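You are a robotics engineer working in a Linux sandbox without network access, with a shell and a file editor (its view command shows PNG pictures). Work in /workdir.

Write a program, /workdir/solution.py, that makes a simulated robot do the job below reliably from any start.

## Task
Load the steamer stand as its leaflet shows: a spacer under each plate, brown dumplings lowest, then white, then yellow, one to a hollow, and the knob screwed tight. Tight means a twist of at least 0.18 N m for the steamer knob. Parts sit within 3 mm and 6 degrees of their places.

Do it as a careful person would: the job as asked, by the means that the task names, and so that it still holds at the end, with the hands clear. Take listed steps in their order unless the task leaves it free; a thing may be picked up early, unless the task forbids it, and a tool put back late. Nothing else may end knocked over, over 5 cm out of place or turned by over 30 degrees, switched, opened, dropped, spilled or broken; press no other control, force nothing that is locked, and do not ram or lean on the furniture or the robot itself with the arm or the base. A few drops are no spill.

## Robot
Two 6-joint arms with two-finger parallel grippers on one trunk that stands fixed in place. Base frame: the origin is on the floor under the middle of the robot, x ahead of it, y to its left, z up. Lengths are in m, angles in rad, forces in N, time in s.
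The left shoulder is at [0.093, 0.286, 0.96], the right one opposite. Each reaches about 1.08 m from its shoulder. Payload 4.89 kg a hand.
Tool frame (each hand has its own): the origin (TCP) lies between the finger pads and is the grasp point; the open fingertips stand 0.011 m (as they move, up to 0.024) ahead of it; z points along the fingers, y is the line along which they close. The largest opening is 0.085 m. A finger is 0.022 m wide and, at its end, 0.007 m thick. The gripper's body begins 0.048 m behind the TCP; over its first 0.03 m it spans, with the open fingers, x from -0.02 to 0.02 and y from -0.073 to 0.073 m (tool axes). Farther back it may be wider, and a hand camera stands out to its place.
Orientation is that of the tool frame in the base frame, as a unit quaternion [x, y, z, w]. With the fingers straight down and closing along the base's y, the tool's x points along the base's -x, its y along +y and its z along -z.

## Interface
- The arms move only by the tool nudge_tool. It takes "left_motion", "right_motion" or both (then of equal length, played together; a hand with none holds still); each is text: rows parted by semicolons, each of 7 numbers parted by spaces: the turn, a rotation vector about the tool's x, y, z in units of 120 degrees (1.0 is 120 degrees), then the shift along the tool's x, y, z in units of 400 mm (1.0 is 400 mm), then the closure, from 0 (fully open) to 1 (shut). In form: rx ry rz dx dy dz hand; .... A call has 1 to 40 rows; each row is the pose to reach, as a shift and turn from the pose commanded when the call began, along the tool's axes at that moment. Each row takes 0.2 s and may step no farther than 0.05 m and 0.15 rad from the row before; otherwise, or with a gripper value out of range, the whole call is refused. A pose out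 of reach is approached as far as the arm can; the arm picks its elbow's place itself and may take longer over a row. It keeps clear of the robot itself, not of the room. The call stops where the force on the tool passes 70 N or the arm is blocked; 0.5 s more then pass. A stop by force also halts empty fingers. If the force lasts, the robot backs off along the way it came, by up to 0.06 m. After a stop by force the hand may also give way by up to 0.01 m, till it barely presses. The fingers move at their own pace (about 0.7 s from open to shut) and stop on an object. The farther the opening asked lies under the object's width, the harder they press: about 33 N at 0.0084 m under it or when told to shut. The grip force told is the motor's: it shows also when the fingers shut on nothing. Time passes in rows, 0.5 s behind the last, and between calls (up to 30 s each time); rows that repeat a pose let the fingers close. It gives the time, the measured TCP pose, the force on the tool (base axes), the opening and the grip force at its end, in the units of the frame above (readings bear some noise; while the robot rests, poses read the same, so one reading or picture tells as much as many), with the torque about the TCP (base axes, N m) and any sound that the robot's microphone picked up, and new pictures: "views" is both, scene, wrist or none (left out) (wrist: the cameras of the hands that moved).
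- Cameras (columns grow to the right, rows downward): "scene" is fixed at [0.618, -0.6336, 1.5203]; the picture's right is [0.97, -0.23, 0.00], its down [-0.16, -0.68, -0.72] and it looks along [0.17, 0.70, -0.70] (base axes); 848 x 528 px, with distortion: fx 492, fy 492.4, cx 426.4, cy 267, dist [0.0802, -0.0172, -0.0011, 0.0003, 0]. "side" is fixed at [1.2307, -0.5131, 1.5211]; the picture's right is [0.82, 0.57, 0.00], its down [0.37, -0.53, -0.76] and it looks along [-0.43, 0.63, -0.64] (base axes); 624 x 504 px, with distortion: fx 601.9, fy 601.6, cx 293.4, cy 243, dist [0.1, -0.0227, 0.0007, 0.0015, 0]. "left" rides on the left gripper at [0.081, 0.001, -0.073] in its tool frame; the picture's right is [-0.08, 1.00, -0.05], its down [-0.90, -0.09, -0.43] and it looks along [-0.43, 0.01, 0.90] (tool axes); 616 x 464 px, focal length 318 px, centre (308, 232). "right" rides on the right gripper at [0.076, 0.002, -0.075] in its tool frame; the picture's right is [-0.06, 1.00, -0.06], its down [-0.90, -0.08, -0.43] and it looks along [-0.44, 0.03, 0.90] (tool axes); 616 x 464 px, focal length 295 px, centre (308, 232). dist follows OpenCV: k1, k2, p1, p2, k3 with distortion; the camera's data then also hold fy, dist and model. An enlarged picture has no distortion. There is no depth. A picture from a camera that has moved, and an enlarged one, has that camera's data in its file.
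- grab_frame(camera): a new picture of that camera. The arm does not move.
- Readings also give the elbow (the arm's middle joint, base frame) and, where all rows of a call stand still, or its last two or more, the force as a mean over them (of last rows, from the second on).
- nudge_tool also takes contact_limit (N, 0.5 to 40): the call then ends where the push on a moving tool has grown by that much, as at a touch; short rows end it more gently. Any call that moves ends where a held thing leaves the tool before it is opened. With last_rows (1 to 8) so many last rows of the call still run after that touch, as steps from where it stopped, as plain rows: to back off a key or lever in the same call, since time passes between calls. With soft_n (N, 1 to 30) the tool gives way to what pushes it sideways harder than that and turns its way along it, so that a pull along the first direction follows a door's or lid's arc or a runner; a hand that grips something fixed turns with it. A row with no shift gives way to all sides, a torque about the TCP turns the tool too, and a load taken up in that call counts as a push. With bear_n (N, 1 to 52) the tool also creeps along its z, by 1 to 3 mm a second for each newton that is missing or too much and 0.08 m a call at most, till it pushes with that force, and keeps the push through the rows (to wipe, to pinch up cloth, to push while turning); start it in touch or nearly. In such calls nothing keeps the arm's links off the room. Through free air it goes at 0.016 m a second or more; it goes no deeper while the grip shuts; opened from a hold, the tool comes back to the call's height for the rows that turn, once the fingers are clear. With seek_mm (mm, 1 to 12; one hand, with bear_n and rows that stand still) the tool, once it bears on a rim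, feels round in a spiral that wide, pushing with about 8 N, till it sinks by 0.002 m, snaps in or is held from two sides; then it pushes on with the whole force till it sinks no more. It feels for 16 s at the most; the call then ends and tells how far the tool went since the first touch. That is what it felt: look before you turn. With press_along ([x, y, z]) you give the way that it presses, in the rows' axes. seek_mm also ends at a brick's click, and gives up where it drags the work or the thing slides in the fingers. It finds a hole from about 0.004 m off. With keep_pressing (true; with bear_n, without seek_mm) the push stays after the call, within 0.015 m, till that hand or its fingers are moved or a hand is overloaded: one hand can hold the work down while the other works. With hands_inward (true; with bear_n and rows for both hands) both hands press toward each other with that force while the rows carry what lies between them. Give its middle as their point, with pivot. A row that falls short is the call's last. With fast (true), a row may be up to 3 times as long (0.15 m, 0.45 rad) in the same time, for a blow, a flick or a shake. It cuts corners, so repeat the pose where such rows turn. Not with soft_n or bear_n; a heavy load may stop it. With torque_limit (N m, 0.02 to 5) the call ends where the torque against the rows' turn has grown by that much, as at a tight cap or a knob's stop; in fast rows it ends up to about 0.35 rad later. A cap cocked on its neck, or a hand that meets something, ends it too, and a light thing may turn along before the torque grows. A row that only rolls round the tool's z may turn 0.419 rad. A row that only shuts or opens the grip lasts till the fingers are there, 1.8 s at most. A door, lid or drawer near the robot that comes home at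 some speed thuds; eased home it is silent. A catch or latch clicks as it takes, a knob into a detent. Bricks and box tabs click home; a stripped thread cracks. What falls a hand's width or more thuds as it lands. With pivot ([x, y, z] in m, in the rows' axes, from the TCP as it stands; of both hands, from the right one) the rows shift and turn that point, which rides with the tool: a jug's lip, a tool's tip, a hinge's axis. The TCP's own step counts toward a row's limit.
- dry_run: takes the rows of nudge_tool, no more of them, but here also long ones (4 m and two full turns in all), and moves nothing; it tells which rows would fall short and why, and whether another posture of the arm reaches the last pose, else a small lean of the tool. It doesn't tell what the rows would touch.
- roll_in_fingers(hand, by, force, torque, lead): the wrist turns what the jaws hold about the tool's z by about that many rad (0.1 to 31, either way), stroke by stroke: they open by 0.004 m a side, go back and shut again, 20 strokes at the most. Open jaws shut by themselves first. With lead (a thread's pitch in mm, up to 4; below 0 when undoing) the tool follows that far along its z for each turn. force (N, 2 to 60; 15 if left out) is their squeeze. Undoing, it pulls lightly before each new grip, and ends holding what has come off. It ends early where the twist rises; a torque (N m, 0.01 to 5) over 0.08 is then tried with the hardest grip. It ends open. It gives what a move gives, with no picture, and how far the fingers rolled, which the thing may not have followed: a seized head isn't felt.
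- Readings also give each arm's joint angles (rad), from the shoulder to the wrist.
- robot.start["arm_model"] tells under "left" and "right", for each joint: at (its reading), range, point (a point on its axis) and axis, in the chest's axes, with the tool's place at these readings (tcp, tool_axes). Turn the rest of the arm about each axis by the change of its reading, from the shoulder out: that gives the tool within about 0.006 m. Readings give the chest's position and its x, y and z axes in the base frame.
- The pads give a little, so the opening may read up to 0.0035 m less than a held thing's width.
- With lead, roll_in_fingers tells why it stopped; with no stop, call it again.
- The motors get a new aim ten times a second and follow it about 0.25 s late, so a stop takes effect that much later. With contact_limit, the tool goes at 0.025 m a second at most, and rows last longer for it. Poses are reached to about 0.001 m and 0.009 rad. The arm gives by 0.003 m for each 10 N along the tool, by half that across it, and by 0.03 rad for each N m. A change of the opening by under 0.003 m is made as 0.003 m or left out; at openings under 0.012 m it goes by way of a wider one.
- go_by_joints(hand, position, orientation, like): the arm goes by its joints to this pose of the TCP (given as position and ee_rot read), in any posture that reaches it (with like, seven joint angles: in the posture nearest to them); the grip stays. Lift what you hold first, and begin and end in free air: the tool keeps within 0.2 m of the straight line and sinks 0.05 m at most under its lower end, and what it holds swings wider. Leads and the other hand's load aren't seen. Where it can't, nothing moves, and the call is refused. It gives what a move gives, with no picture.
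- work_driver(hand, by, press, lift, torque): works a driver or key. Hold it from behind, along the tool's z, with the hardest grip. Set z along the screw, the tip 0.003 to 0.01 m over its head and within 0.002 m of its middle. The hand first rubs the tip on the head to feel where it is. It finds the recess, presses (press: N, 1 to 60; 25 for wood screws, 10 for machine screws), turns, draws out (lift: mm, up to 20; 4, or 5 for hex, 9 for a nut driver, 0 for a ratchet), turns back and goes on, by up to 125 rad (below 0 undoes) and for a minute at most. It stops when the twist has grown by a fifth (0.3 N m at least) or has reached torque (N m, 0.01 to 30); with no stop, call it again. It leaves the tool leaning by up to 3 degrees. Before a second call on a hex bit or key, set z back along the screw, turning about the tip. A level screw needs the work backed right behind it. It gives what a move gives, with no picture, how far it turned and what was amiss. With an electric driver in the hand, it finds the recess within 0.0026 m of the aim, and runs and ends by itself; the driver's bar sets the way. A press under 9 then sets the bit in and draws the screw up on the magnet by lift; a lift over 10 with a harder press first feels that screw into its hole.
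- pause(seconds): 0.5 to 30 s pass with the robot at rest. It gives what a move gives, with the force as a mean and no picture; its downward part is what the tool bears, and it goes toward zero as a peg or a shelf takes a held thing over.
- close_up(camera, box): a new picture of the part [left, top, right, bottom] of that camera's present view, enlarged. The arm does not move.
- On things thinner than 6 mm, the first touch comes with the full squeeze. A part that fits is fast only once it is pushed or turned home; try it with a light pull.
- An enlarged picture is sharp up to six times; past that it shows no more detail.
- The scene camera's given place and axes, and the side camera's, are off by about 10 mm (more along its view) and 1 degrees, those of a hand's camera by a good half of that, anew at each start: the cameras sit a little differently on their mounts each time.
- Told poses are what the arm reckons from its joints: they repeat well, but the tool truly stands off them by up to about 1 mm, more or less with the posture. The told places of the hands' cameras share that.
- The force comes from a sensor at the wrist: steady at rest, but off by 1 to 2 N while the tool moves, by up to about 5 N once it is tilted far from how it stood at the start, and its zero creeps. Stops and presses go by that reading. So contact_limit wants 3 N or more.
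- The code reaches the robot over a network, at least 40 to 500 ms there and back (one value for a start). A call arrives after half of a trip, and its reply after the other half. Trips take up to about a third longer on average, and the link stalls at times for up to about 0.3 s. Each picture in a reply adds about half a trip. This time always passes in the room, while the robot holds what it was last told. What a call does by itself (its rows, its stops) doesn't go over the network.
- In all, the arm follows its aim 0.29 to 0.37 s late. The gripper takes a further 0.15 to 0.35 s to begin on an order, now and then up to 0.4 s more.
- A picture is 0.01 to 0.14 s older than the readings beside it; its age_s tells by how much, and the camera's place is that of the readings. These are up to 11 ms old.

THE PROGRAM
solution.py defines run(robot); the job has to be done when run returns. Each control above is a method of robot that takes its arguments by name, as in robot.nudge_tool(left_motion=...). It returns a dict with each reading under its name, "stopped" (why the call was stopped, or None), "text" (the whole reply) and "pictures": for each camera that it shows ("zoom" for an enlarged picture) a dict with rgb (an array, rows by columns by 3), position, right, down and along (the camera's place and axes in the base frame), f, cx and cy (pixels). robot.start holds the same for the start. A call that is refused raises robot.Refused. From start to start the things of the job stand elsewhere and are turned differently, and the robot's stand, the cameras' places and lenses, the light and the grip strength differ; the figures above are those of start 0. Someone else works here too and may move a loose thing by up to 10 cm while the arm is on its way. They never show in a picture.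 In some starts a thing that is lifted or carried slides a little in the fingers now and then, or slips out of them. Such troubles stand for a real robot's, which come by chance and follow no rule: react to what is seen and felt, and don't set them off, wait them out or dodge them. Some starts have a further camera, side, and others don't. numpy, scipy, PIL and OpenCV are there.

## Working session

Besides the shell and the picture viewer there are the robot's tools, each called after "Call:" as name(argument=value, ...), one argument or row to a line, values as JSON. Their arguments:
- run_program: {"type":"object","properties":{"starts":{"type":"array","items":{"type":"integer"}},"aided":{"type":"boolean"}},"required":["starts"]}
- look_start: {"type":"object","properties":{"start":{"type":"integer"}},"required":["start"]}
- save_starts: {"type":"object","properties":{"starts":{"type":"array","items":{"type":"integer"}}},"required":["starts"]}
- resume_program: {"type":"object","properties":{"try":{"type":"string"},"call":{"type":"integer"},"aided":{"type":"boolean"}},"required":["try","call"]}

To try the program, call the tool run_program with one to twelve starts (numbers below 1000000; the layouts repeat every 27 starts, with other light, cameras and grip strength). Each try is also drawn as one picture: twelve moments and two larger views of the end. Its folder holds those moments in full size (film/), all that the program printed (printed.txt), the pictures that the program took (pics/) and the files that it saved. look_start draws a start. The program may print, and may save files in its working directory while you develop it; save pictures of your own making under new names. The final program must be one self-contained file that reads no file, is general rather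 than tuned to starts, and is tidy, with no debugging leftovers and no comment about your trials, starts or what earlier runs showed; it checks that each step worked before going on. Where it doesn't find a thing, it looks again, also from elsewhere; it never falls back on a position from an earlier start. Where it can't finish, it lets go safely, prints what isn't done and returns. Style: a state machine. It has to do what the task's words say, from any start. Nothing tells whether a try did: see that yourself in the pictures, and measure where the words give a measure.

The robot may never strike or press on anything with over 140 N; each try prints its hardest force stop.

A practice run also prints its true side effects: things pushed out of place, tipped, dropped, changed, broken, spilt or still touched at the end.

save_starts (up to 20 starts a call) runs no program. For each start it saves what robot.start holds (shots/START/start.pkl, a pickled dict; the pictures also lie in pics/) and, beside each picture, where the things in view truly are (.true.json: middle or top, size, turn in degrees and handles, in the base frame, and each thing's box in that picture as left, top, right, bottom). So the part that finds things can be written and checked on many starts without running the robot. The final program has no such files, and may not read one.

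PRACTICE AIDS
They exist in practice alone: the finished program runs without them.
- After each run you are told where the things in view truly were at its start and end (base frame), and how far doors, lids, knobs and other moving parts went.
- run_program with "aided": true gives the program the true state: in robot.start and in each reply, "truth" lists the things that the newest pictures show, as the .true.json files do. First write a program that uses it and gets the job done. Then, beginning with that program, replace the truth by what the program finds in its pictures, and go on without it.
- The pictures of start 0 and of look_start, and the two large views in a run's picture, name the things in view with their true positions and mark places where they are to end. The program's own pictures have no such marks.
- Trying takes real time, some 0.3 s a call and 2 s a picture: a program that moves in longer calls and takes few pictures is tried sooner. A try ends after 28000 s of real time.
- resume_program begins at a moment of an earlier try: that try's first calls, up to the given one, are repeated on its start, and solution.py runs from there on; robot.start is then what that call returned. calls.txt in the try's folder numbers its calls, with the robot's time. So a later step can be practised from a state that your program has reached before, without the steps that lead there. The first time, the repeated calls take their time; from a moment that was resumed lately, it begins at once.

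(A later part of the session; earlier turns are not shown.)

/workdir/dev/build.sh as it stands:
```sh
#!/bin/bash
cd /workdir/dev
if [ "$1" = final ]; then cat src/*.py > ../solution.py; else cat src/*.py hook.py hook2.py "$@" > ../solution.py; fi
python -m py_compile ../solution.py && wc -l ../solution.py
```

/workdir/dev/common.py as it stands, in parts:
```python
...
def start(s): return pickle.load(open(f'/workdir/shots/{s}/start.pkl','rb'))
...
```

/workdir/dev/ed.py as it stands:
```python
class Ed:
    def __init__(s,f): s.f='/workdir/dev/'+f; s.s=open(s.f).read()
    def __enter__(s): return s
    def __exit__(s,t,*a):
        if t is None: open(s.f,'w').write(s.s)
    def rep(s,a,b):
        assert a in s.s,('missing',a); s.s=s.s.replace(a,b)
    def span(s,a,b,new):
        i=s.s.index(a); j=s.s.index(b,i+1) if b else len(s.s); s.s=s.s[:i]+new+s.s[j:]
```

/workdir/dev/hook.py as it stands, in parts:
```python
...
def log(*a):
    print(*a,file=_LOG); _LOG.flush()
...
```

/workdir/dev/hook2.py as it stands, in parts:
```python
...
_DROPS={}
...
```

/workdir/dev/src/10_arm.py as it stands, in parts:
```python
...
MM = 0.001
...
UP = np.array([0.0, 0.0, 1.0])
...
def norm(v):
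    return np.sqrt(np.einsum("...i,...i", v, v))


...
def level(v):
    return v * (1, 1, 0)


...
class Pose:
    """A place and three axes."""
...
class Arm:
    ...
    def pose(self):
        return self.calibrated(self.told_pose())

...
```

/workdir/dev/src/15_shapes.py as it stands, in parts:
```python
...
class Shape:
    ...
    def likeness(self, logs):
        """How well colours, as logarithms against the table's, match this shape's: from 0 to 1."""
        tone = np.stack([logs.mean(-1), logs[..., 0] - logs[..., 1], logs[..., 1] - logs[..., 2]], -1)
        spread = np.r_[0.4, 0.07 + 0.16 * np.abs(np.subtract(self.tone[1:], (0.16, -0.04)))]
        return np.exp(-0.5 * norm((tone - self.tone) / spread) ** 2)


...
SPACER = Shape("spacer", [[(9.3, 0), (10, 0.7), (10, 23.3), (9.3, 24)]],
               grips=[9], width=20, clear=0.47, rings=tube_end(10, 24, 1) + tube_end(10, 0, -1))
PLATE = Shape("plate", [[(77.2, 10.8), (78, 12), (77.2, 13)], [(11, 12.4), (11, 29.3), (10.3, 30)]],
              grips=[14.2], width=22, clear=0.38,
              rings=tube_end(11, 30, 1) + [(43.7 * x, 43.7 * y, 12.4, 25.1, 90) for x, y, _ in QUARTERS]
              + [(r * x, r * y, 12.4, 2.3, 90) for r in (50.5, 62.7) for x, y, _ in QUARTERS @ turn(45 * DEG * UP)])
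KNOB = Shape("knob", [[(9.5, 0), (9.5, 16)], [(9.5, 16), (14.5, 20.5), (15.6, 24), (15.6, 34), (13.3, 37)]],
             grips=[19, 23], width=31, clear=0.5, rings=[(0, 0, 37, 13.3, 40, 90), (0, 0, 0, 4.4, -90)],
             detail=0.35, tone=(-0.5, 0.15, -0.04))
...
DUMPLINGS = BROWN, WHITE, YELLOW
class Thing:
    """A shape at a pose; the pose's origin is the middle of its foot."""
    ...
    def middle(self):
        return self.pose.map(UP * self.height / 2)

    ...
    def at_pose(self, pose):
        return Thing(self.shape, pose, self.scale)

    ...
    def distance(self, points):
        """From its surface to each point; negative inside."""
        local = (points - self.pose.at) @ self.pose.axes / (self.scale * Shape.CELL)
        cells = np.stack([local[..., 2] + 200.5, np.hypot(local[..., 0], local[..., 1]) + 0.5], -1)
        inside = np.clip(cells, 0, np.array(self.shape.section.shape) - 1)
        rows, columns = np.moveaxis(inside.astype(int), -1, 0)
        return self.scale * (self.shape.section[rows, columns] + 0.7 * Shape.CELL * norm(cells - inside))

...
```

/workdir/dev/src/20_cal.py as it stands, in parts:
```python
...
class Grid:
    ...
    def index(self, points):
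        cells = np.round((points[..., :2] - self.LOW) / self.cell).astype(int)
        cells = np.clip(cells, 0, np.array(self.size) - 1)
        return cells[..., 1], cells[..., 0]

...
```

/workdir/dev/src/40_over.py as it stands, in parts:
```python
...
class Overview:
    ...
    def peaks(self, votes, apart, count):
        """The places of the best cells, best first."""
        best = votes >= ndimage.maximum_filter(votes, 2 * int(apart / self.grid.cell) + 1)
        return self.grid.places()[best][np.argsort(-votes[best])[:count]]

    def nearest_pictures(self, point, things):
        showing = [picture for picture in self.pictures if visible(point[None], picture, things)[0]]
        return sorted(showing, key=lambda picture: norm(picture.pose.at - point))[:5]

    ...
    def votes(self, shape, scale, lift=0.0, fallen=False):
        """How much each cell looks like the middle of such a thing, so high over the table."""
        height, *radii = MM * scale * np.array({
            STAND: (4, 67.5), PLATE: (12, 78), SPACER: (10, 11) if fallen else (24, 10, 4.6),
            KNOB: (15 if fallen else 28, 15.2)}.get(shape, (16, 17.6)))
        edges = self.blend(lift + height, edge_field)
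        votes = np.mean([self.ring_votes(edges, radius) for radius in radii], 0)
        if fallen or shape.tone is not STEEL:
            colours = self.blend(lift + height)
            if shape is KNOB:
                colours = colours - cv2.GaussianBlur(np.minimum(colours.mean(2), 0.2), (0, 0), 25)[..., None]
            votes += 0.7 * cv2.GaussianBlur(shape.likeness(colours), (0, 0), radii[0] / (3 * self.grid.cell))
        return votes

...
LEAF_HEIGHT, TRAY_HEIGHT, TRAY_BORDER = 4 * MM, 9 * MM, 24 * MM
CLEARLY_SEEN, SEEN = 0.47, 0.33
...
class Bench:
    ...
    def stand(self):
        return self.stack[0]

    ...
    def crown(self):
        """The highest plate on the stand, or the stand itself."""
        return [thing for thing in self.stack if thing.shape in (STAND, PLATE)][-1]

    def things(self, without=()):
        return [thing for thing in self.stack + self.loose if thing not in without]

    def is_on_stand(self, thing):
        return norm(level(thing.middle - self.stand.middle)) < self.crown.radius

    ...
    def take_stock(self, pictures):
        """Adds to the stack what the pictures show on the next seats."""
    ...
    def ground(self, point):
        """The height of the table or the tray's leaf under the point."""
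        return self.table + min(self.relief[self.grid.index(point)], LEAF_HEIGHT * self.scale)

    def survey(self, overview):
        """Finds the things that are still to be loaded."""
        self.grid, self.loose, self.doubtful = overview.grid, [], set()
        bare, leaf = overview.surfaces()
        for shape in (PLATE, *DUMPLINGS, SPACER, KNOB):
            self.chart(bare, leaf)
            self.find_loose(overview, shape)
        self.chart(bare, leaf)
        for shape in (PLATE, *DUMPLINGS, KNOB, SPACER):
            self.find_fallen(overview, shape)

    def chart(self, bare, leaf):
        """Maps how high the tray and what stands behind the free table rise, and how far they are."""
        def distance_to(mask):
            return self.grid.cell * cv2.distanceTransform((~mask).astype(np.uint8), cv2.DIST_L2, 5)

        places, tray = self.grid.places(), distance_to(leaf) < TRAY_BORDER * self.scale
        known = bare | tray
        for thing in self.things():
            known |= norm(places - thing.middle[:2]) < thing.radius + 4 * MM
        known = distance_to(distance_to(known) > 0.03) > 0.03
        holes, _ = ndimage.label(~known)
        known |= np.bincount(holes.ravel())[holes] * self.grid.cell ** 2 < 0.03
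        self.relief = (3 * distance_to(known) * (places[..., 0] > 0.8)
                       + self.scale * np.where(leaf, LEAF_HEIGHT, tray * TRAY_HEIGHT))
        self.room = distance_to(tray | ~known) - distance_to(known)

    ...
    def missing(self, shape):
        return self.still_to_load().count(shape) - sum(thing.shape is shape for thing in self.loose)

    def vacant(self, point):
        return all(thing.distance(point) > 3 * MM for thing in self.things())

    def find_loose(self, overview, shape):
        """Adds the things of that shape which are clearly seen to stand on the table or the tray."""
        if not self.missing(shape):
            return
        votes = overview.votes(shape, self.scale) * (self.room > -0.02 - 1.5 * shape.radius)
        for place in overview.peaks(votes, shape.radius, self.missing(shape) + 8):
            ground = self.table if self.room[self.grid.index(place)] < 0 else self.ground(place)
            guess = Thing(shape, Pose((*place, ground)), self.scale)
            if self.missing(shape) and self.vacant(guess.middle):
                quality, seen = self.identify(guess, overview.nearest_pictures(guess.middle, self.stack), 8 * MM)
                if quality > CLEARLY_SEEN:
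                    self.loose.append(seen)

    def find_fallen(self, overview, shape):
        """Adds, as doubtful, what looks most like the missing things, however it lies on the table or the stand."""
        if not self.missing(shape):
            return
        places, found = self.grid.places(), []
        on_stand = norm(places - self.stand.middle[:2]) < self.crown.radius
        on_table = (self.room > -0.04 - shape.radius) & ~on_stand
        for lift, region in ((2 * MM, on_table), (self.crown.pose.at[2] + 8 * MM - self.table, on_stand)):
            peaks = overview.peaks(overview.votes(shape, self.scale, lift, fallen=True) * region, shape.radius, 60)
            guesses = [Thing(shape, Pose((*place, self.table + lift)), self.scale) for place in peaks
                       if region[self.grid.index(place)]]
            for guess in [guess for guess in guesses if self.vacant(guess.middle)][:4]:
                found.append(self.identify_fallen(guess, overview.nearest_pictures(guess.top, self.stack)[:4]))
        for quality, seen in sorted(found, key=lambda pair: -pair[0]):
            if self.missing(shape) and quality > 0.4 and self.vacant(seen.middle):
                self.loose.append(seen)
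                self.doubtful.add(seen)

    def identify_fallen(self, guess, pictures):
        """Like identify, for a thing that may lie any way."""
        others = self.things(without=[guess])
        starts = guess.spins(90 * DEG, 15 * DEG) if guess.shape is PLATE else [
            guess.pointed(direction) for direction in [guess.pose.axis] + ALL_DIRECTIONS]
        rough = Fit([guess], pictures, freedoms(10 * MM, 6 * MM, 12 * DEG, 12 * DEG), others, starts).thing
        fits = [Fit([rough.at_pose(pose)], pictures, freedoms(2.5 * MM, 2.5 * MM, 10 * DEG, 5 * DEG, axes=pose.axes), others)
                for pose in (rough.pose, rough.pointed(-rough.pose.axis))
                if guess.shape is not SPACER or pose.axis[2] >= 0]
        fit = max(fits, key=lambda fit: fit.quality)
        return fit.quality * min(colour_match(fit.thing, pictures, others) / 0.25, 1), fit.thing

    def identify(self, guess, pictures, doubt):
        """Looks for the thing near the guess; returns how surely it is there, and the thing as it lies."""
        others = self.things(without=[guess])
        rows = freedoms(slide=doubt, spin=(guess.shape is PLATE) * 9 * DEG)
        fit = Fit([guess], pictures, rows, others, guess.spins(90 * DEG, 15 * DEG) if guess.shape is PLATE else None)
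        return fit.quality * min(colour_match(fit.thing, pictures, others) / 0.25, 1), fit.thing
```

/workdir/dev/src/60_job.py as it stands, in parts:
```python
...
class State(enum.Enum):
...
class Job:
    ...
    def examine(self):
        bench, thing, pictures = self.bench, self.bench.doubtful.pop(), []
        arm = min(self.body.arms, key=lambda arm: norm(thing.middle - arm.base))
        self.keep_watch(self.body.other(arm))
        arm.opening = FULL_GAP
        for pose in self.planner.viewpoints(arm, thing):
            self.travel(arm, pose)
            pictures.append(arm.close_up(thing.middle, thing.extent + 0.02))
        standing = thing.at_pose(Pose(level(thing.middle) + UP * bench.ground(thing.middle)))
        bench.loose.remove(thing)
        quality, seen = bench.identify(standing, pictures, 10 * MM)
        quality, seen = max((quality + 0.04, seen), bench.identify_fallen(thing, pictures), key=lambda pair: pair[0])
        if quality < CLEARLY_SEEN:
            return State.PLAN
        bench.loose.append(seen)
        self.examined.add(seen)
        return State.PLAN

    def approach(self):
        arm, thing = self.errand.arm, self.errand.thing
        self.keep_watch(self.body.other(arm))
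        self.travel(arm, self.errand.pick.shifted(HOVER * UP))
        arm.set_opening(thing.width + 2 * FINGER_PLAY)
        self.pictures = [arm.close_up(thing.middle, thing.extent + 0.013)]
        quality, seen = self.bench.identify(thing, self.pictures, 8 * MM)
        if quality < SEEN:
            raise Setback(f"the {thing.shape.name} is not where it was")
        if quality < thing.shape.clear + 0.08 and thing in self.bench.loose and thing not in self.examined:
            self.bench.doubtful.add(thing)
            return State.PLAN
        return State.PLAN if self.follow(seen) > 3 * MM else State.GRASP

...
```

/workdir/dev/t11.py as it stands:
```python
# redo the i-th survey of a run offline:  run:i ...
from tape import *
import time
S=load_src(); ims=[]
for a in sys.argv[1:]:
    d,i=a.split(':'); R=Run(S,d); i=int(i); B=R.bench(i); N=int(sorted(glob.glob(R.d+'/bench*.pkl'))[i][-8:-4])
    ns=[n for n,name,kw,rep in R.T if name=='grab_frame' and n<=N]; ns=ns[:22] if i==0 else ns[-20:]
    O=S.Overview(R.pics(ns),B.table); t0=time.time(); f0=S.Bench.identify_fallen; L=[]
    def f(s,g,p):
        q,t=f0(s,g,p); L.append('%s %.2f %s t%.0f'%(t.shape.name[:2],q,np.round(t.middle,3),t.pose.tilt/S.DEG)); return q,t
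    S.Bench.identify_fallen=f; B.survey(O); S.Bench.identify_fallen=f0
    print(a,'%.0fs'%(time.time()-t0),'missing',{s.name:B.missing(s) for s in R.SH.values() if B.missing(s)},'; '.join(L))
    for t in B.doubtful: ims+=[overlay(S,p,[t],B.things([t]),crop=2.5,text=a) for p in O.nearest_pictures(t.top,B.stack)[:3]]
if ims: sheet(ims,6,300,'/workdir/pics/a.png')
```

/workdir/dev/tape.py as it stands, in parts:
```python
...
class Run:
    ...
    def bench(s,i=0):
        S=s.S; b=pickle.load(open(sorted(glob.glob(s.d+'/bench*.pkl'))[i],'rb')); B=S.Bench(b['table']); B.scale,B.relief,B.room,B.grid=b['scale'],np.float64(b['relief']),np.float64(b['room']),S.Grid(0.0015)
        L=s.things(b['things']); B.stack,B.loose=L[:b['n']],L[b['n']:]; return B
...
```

View /workdir/pics/a.png

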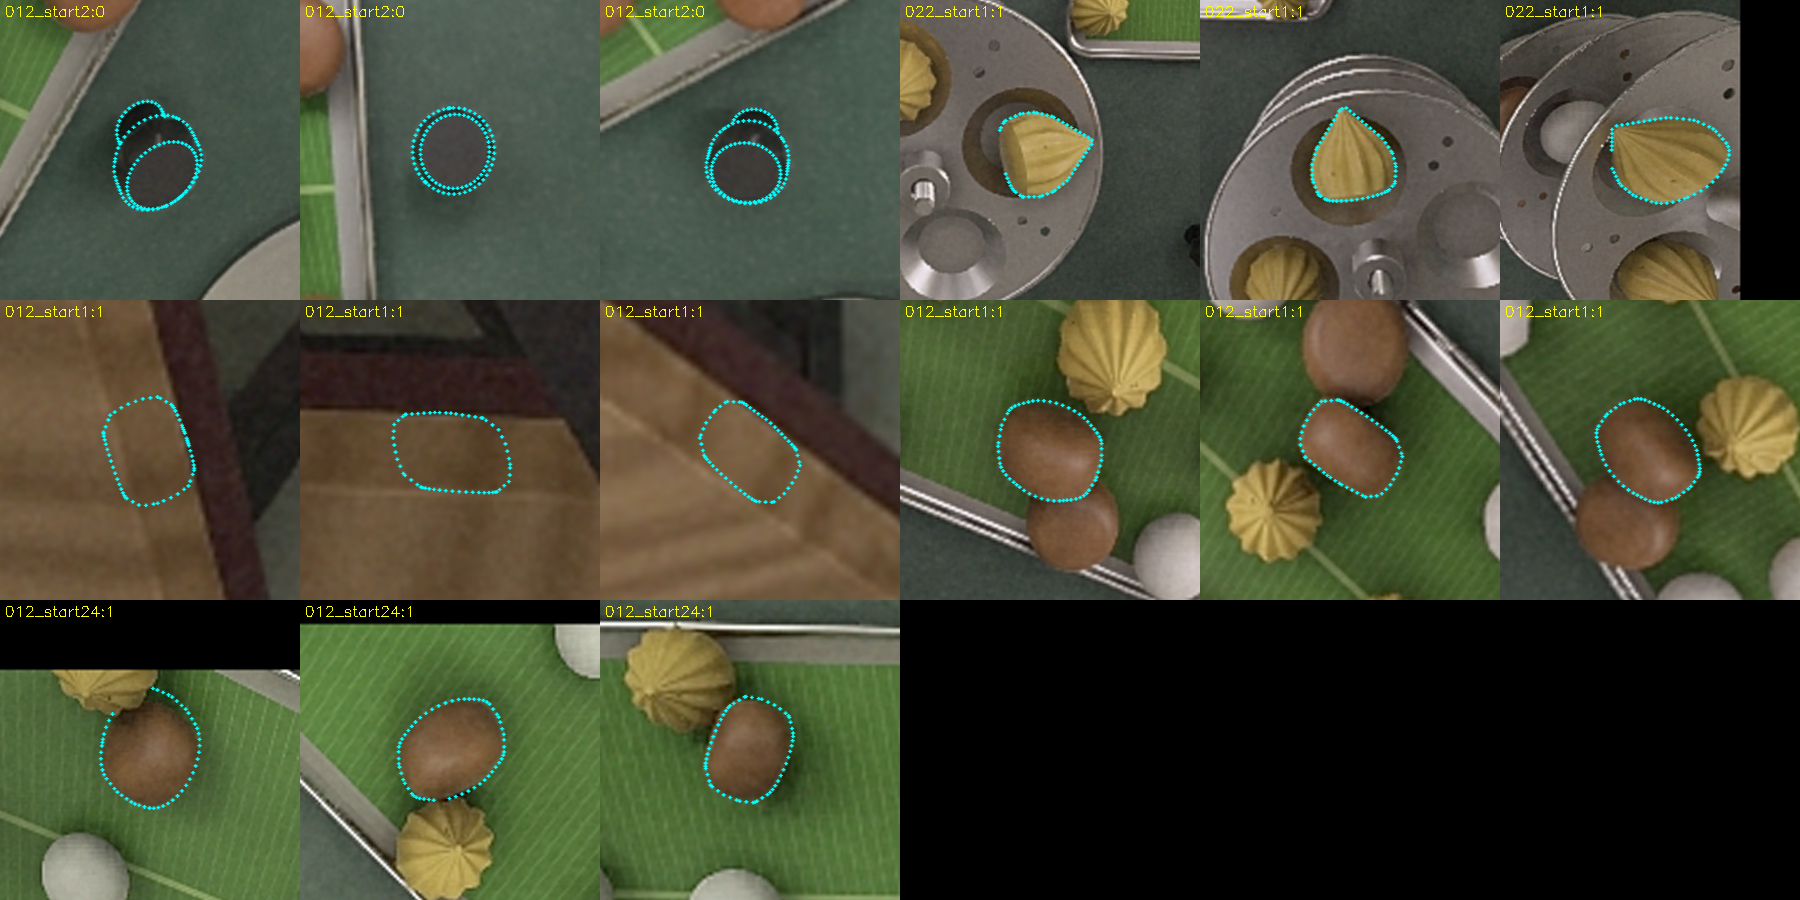

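```bash
cd /workdir/dev; cat > /tmp/e.py <<'E'
from ed import Ed
with Ed('src/40_over.py') as e:
    e.rep('''            votes += 0.7 * cv2.GaussianBlur(shape.likeness(colours), (0, 0), radii[0] / (3 * self.grid.cell))
''','''            spot, about = (cv2.GaussianBlur(shape.likeness(colours), (0, 0), share * radii[0] / self.grid.cell)
                           for share in (0.35, 1.5))
            votes += 0.9 * (spot - about)
''')
    e.span('    def vacant','    def identify_fallen','''    def vacant(self, point):
        """Whether no known thing is at the point. Of a plate, only the hub counts."""
        return all(norm(thing.middle - point) > 0.022 if thing.shape is PLATE else thing.distance(point) > 3 * MM
                   for thing in self.things())

    def guesses(self, overview, shape, region, lift=0.0, fallen=False):
        """The thing, upright, at each vacant place of the region that looks like it; the likeliest first."""
        votes = overview.votes(shape, self.scale, lift, fallen) * region
        for place in overview.peaks(votes, shape.radius, 50):
            guess = Thing(shape, Pose((*place, self.ground(place) + lift)), self.scale)
            if region[self.grid.index(place)] and self.vacant(guess.middle):
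                yield guess

    def covered_by(self, things):
        places = self.grid.places()
        return np.any([norm(places - thing.middle[:2]) < thing.radius for thing in things], 0)

    def find_loose(self, overview, shape):
        """Adds the things of that shape which are clearly seen to stand on the table or the tray."""
        region = (self.room > -0.02 - 1.5 * shape.radius) & ~self.covered_by(self.things())
        for guess in itertools.islice(self.guesses(overview, shape, region), self.missing(shape) + 6):
            quality, seen = self.identify(guess, overview.nearest_pictures(guess.middle, self.stack), 8 * MM)
            if quality > CLEARLY_SEEN and self.vacant(seen.middle):
                self.loose.append(seen)
            if not self.missing(shape):
                break

    def find_fallen(self, overview, shape):
        """Adds, as doubtful, what looks most like the missing things, however it lies on the table or the stand."""
        on_stand, found = self.covered_by([self.crown]), []
        on_table = (self.room > -0.02 - 1.5 * shape.radius) & ~on_stand
        for region, lift in ((on_table, 0.0), (on_stand, self.crown.pose.at[2] + 8 * MM - self.table)):
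            for guess in itertools.islice(self.guesses(overview, shape, region, lift, fallen=True), 5):
                found.append(self.identify_fallen(guess, overview.nearest_pictures(guess.top, self.stack)[:4]))
        for quality, seen in sorted(found, key=lambda pair: -pair[0]):
            if self.missing(shape) and quality > 0.4 and self.vacant(seen.middle):
                self.loose.append(seen)
                self.doubtful.add(seen)

''')
    e.span('        for shape in (PLATE, *DUMPLINGS, SPACER, KNOB):','    def chart','''        for find, shape in itertools.product((self.find_loose, self.find_fallen), (PLATE, *DUMPLINGS, SPACER, KNOB)):
            if self.missing(shape):
                self.chart(bare, leaf)
                find(overview, shape)
        self.chart(bare, leaf)

''')
    e.rep('''        return self.table + min(self.relief[self.grid.index(point)], LEAF_HEIGHT * self.scale)''','''        cell = self.grid.index(point)
        return self.table + (self.room[cell] >= 0) * min(self.relief[cell], LEAF_HEIGHT * self.scale)''')
E
PYTHONPATH=. python /tmp/e.py; python t11.py 012_start2:0 022_start2:1 012_start1:1 | cut -c1-400
cat > x4.py <<'E'

_run0=run
def run(robot):
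    k=int(robot.start['left_position'][0]*1e4)%2
    _DROPS.update([{1:0.06,3:0.06,5:-0.03,9:0.06,15:0.05},{7:-0.06,10:-0.03,16:-0.02,19:0.06}][k]); log('drops',_DROPS); _run0(robot)
E
python - <<'E'
import pickle,glob
print([(i,int(pickle.load(open(f'/workdir/shots/{i}/start.pkl','rb'))['left_position'][0]*1e4)%2) for i in range(27) if glob.glob(f'/workdir/shots/{i}/start.pkl')])
E
./build.sh x4.py
```

```text
012_start2:0 8s missing {} 
022_start2:1 8s missing {} 
012_start1:1 16s missing {} br 0.81 [ 0.833 -0.262  0.766] t90; br 0.00 [0.731 0.359 0.755] t159; br 0.00 [ 1.06  -0.171  0.774] t51; br 0.00 [1.047 0.334 0.754] t150; br 0.00 [0.798 0.366 0.756] t44; br 0.63 [ 0.89  -0.463  0.797] t116; br 0.00 [ 0.882 -0.555  0.794] t133; br 0.00 [ 0.951 -0.536  0.798] t44; br 0.01 [ 0.929 -0.507  0.797] t44; br 0.00 [ 0.927 -0.452  0.787] t77
[(0, 1), (1, 1), (2, 1), (3, 1), (4, 1), (5, 1), (6, 1), (7, 1), (8, 1), (9, 1), (10, 0), (11, 0), (12, 0), (13, 1), (14, 0), (15, 0), (16, 1), (17, 1), (18, 0), (19, 0), (20, 1), (21, 0), (22, 0), (23, 0), (24, 0), (25, 0), (26, 0)]
1860 ../solution.py
```

```bash
cd /workdir/dev; cat > /tmp/e.py <<'E'
from ed import Ed
with Ed('src/60_job.py') as e:
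    e.span('        standing = thing.at_pose','    def approach','''        bench.loose.remove(thing)
        if bench.is_on_stand(thing):
            bench.take_stock(pictures)
        standing = thing.at_pose(Pose(level(thing.middle) + UP * bench.ground(thing.middle)))
        quality, seen = bench.identify(standing, pictures, 10 * MM)
        quality, seen = max((quality + 0.04, seen), bench.identify_fallen(thing, pictures), key=lambda pair: pair[0])
        if quality > CLEARLY_SEEN and bench.vacant(seen.middle):
            bench.loose.append(seen)
            self.examined.add(seen)
        return State.PLAN

''')
E
PYTHONPATH=. python /tmp/e.py; ./build.sh x4.py
```

```text
1861 ../solution.py
```

Call:
run_program(
  starts=[15,17,22,4],
  aided=true,
)

```text
start 15: the program ran to its end; ended at 2299 s after 1317 calls; force stops 0; side effects: none; picture: runs/023_start15/film.png
truly, at the start (base frame, m): steamer stand middle [0.934, 0.034, 0.842], turned 108.0 degrees; spacer tube middle [0.644, -0.183, 0.76], turned -10.0 degrees; steamer plate middle [0.741, 0.174, 0.763], turned -31.0 degrees; jaggery dumpling middle [0.779, -0.21, 0.763], turned -62.0 degrees; jaggery dumpling middle [0.871, -0.368, 0.763], turned 148.0 degrees; jaggery dumpling middle [0.852, -0.187, 0.763], turned 93.0 degrees; jaggery dumpling middle [0.805, -0.307, 0.763], turned 9.0 degrees; spacer tube middle [0.887, -0.081, 0.76], turned 153.0 degrees; steamer plate middle [0.718, 0.354, 0.763], turned -43.0 degrees; rice dumpling middle [0.922, -0.141, 0.768], turned -36.0 degrees; rice dumpling middle [0.856, -0.25, 0.768], turned -28.0 degrees; rice dumpling middle [0.785, -0.26, 0.768], turned -24.0 degrees; rice dumpling middle [0.803, -0.353, 0.768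], turned -105.0 degrees; spacer tube middle [1.092, -0.262, 0.76], turned -27.0 degrees; steamer plate middle [0.878, 0.275, 0.763], turned -28.0 degrees; saffron dumpling middle [0.864, -0.307, 0.77], turned -19.0 degrees
truly, at the end (base frame, m): steamer stand middle [0.752, 0.025, 0.842], turned 108.0 degrees; spacer tube middle [0.629, -0.137, 0.757], turned 114.0 degrees; steamer plate middle [0.752, 0.024, 0.852], turned -69.0 degrees; jaggery dumpling middle [0.74, 0.066, 0.797], turned -19.0 degrees; jaggery dumpling middle [0.711, 0.013, 0.797], turned -76.0 degrees; jaggery dumpling middle [0.794, 0.036, 0.797], turned -94.0 degrees; jaggery dumpling middle [0.764, -0.018, 0.797], turned 174.0 degrees; spacer tube middle [0.752, 0.025, 0.772], turned 172.0 degrees; steamer plate middle [0.752, 0.025, 0.798], turned -75.0 degrees; rice dumpling middle [0.768, -0.015, 0.855], turned 34.0 degrees; rice dumpling middle [0.792, 0.039, 0.855], turned -6.0 degrees; rice dumpling middle [0.736, 0.064, 0.855], turned 42.0 degrees; rice dumpling middle [0.712, 0.008, 0.855], turned -79.0 degrees; spacer tube middle [0.752, 0.025, 0.825], turned 8.0 degrees; steamer plate middle [0.695, 0.255, 0.763], turned -38.0 degrees; saffron dumpling middle [0.864, -0.307, 0.77], turned -19.0 degrees
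carry: the spacer is not in the fingers
carry: the brown dumpling is not in the fingers
carry: the brown dumpling is not in the fingers
grasp: the hand met something on its way to the brown dumpling
carry: the white dumpling is not in the fingers
plan: no loose spacer is seen
plan: no loose spacer is seen
plan: no loose spacer is seen
grasp: the plate is not in the fingers
left to load: 7

start 17: the program ran to its end; ended at 1558 s after 1019 calls; force stops 0; side effects: ds knob went on too early; picture: runs/023_start17/film.png
truly, at the start (base frame, m): steamer stand middle [0.853, 0.047, 0.852], turned -168.0 degrees; spacer tube middle [0.674, -0.265, 0.763], turned -105.0 degrees; steamer plate middle [0.719, 0.25, 0.766], turned -54.0 degrees; jaggery dumpling middle [0.805, -0.122, 0.765], turned -112.0 degrees; jaggery dumpling middle [0.774, -0.313, 0.766], turned -29.0 degrees; jaggery dumpling middle [0.841, -0.254, 0.765], turned 51.0 degrees; jaggery dumpling middle [0.908, -0.276, 0.765], turned 177.0 degrees; spacer tube middle [0.98, -0.061, 0.763], turned -9.0 degrees; steamer plate middle [0.715, 0.444, 0.766], turned -44.0 degrees; rice dumpling middle [0.853, -0.109, 0.77], turned 57.0 degrees; rice dumpling middle [0.881, -0.317, 0.77], turned 149.0 degrees; rice dumpling middle [0.775, -0.246, 0.77], turned 0.0 degrees; rice dumpling middle [0.9, -0.17, 0.77], turned 91.0 degrees; spacer tube middle [0.672, -0.176, 0.763], turned -17.0 degrees; steamer plate middle [0.908, 0.339, 0.766], turned -27.0 degrees; saffron dumpling middle [0.781, -0.188, 0.773], turned -70.0 degrees
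truly, at the end (base frame, m): steamer stand middle [0.755, 0.044, 0.852], turned -167.0 degrees; steamer plate middle [0.755, 0.045, 0.863], turned -86.0 degrees; jaggery dumpling middle [0.762, -0.002, 0.804], turned -76.0 degrees; jaggery dumpling middle [0.801, 0.052, 0.804], turned 26.0 degrees; jaggery dumpling middle [0.708, 0.036, 0.804], turned 104.0 degrees; jaggery dumpling middle [0.748, 0.091, 0.804], turned 141.0 degrees; spacer tube middle [0.98, -0.061, 0.763], turned -9.0 degrees; steamer plate middle [0.755, 0.045, 0.805], turned -80.0 degrees; rice dumpling middle [0.853, -0.109, 0.77], turned 57.0 degrees; rice dumpling middle [0.881, -0.317, 0.77], turned 149.0 degrees; rice dumpling middle [0.708, 0.041, 0.867], turned 19.0 degrees; rice dumpling middle [0.751, -0.001, 0.866], turned 108.0 degrees; steamer plate middle [0.908, 0.339, 0.766], turned -27.0 degrees; saffron dumpling middle [0.781, -0.188, 0.773], turned -70.0 degrees; saffron dumpling middle [0.827, -0.32, 0.773], turned 14.0 degrees; saffron dumpling middle [0.845, -0.191, 0.773], turned -29.0 degrees
inspect: the spacer is not seen in its place
carry: the spacer is not in the fingers
carry: the white dumpling is not in the fingers
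left to load: 10

start 22: the program ran to its end; ended at 2887 s after 1770 calls; force stops 0; side effects: ds spacer0 was dropped, not set down; picture: runs/023_start22/film.png
truly, at the start (base frame, m): steamer stand middle [0.755, -0.085, 0.832], turned -87.0 degrees; spacer tube middle [0.621, -0.357, 0.755], turned 31.0 degrees; steamer plate middle [0.767, 0.129, 0.758], turned -48.0 degrees; jaggery dumpling middle [0.725, -0.188, 0.759], turned 18.0 degrees; jaggery dumpling middle [0.771, -0.31, 0.759], turned -36.0 degrees; jaggery dumpling middle [0.855, -0.218, 0.759], turned -47.0 degrees; jaggery dumpling middle [0.8, -0.212, 0.759], turned 135.0 degrees; spacer tube middle [0.922, -0.328, 0.755], turned 103.0 degrees; steamer plate middle [0.795, 0.336, 0.758], turned -16.0 degrees; rice dumpling middle [0.785, -0.366, 0.763], turned -28.0 degrees; rice dumpling middle [0.844, -0.314, 0.763], turned -66.0 degrees; rice dumpling middle [0.841, -0.27, 0.763], turned 100.0 degrees; rice dumpling middle [0.727, -0.326, 0.763], turned -169.0 degrees; spacer tube middle [0.647, -0.164, 0.755], turned 54.0 degrees; steamer plate middle [0.997, 0.182, 0.758], turned -1.0 degrees; saffron dumpling middle [0.845, -0.373, 0.765], turned 3.0 degrees
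truly, at the end (base frame, m): steamer stand middle [0.751, -0.075, 0.832], turned -88.0 degrees; spacer tube middle [0.661, -0.305, 0.753], turned 87.0 degrees; steamer plate middle [0.767, 0.128, 0.758], turned -41.0 degrees; jaggery dumpling middle [0.781, -0.049, 0.791], turned -29.0 degrees; jaggery dumpling middle [0.724, -0.046, 0.791], turned -103.0 degrees; jaggery dumpling middle [0.722, -0.103, 0.791], turned 23.0 degrees; jaggery dumpling middle [0.78, -0.104, 0.791], turned 41.0 degrees; spacer tube middle [0.751, -0.075, 0.817], turned 131.0 degrees; steamer plate middle [0.751, -0.076, 0.792], turned -46.0 degrees; rice dumpling middle [0.78, -0.104, 0.845], turned -89.0 degrees; rice dumpling middle [0.726, -0.046, 0.845], turned 177.0 degrees; rice dumpling middle [0.722, -0.103, 0.845], turned 11.0 degrees; rice dumpling middle [0.781, -0.048, 0.845], turned 160.0 degrees; spacer tube middle [0.751, -0.076, 0.767], turned 53.0 degrees; steamer plate middle [0.751, -0.075, 0.841], turned -47.0 degrees; saffron dumpling middle [0.845, -0.373, 0.765], turned 3.0 degrees
carry: the spacer is not in the fingers
carry: the brown dumpling is not in the fingers
carry: the brown dumpling is not in the fingers
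carry: the brown dumpling is not in the fingers
grasp: the hand met something on its way to the brown dumpling
grasp: the hand met something on its way to the brown dumpling
grasp: the plate is not seen in the fingers
carry: the white dumpling is not in the fingers
plan: no loose spacer is seen
left to load: 6

start 4: the program ran to its end; ended at 1551 s after 1026 calls; force stops 0; side effects: ds spacer1 on the floor; ds knob went on too early; picture: runs/023_start4/film.png
truly, at the start (base frame, m): steamer stand middle [0.794, 0.045, 0.836], turned -5.0 degrees; spacer tube middle [0.887, -0.045, 0.759], turned -166.0 degrees; steamer plate middle [0.805, 0.275, 0.762], turned 61.0 degrees; jaggery dumpling middle [0.76, -0.13, 0.762], turned -172.0 degrees; jaggery dumpling middle [0.812, -0.135, 0.762], turned -1.0 degrees; jaggery dumpling middle [0.781, -0.308, 0.762], turned 101.0 degrees; jaggery dumpling middle [0.876, -0.107, 0.762], turned 166.0 degrees; spacer tube middle [0.667, -0.024, 0.759], turned -100.0 degrees; steamer plate middle [0.804, 0.521, 0.762], turned -52.0 degrees; rice dumpling middle [0.748, -0.173, 0.766], turned -145.0 degrees; rice dumpling middle [0.819, -0.201, 0.767], turned 64.0 degrees; rice dumpling middle [0.753, -0.269, 0.766], turned -161.0 degrees; rice dumpling middle [0.883, -0.221, 0.767], turned 173.0 degrees; spacer tube middle [0.664, -0.075, 0.759], turned 96.0 degrees; steamer plate middle [1.028, 0.296, 0.762], turned -16.0 degrees; saffron dumpling middle [0.807, -0.265, 0.769], turned -122.0 degrees
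truly, at the end (base frame, m): steamer stand middle [0.771, 0.015, 0.836], turned -5.0 degrees; spacer tube middle [0.771, 0.015, 0.821], turned 150.0 degrees; steamer plate middle [0.771, 0.015, 0.846], turned 90.0 degrees; jaggery dumpling middle [0.772, -0.025, 0.795], turned -171.0 degrees; jaggery dumpling middle [0.731, 0.013, 0.795], turned 89.0 degrees; jaggery dumpling middle [0.771, 0.054, 0.795], turned -124.0 degrees; jaggery dumpling middle [0.811, 0.015, 0.795], turned 121.0 degrees; spacer tube middle [0.202, -0.161, 0.019], turned -165.0 degrees; steamer plate middle [0.771, 0.015, 0.795], turned -90.0 degrees; rice dumpling middle [0.68, -0.225, 0.763], turned -160.0 degrees; rice dumpling middle [0.812, 0.015, 0.848], turned 79.0 degrees; rice dumpling middle [0.753, -0.269, 0.767], turned -161.0 degrees; rice dumpling middle [0.806, -0.027, 0.857], turned 146.0 degrees; spacer tube middle [0.771, 0.015, 0.77], turned 88.0 degrees; steamer plate middle [1.028, 0.296, 0.762], turned -16.0 degrees; saffron dumpling middle [0.807, -0.265, 0.769], turned -122.0 degrees
carry: the spacer is not in the fingers
grasp: the plate is not in the fingers
carry: the white dumpling is not in the fingers
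left to load: 10
```

```bash
cd /workdir/dev; wc -l src/*.py; cat build.sh; ls /workdir /workdir/runs | tail -50
```

```text
  408 src/10_arm.py
  175 src/15_shapes.py
  155 src/20_cal.py
  164 src/30_fit.py
  270 src/40_over.py
  257 src/50_plan.py
  345 src/60_job.py
 1774 total
#!/bin/bash
cd /workdir/dev
if [ "$1" = final ]; then cat src/*.py > ../solution.py; else cat src/*.py hook.py hook2.py "$@" > ../solution.py; fi
python -m py_compile ../solution.py && wc -l ../solution.py
006_start41
006_start6
007_start6
008_start0
008_start15
008_start17
008_start20
008_start24
008_start3
008_start5
008_start7
009_start15
009_start17
009_start24
010_start15
011_start15
011_start17
011_start24
011_start7
012_start1
012_start15
012_start17
012_start2
012_start24
012_start7
013_start1
013_start17
013_start7
014_start1
014_start17
014_start2
014_start7
015_start15
015_start17
015_start2
016_start15
017_start15
017_start17
017_start2
018_start15
019_start15
019_start17
019_start2
020_start2
022_start1
022_start2
023_start15
023_start17
023_start22
023_start4
```

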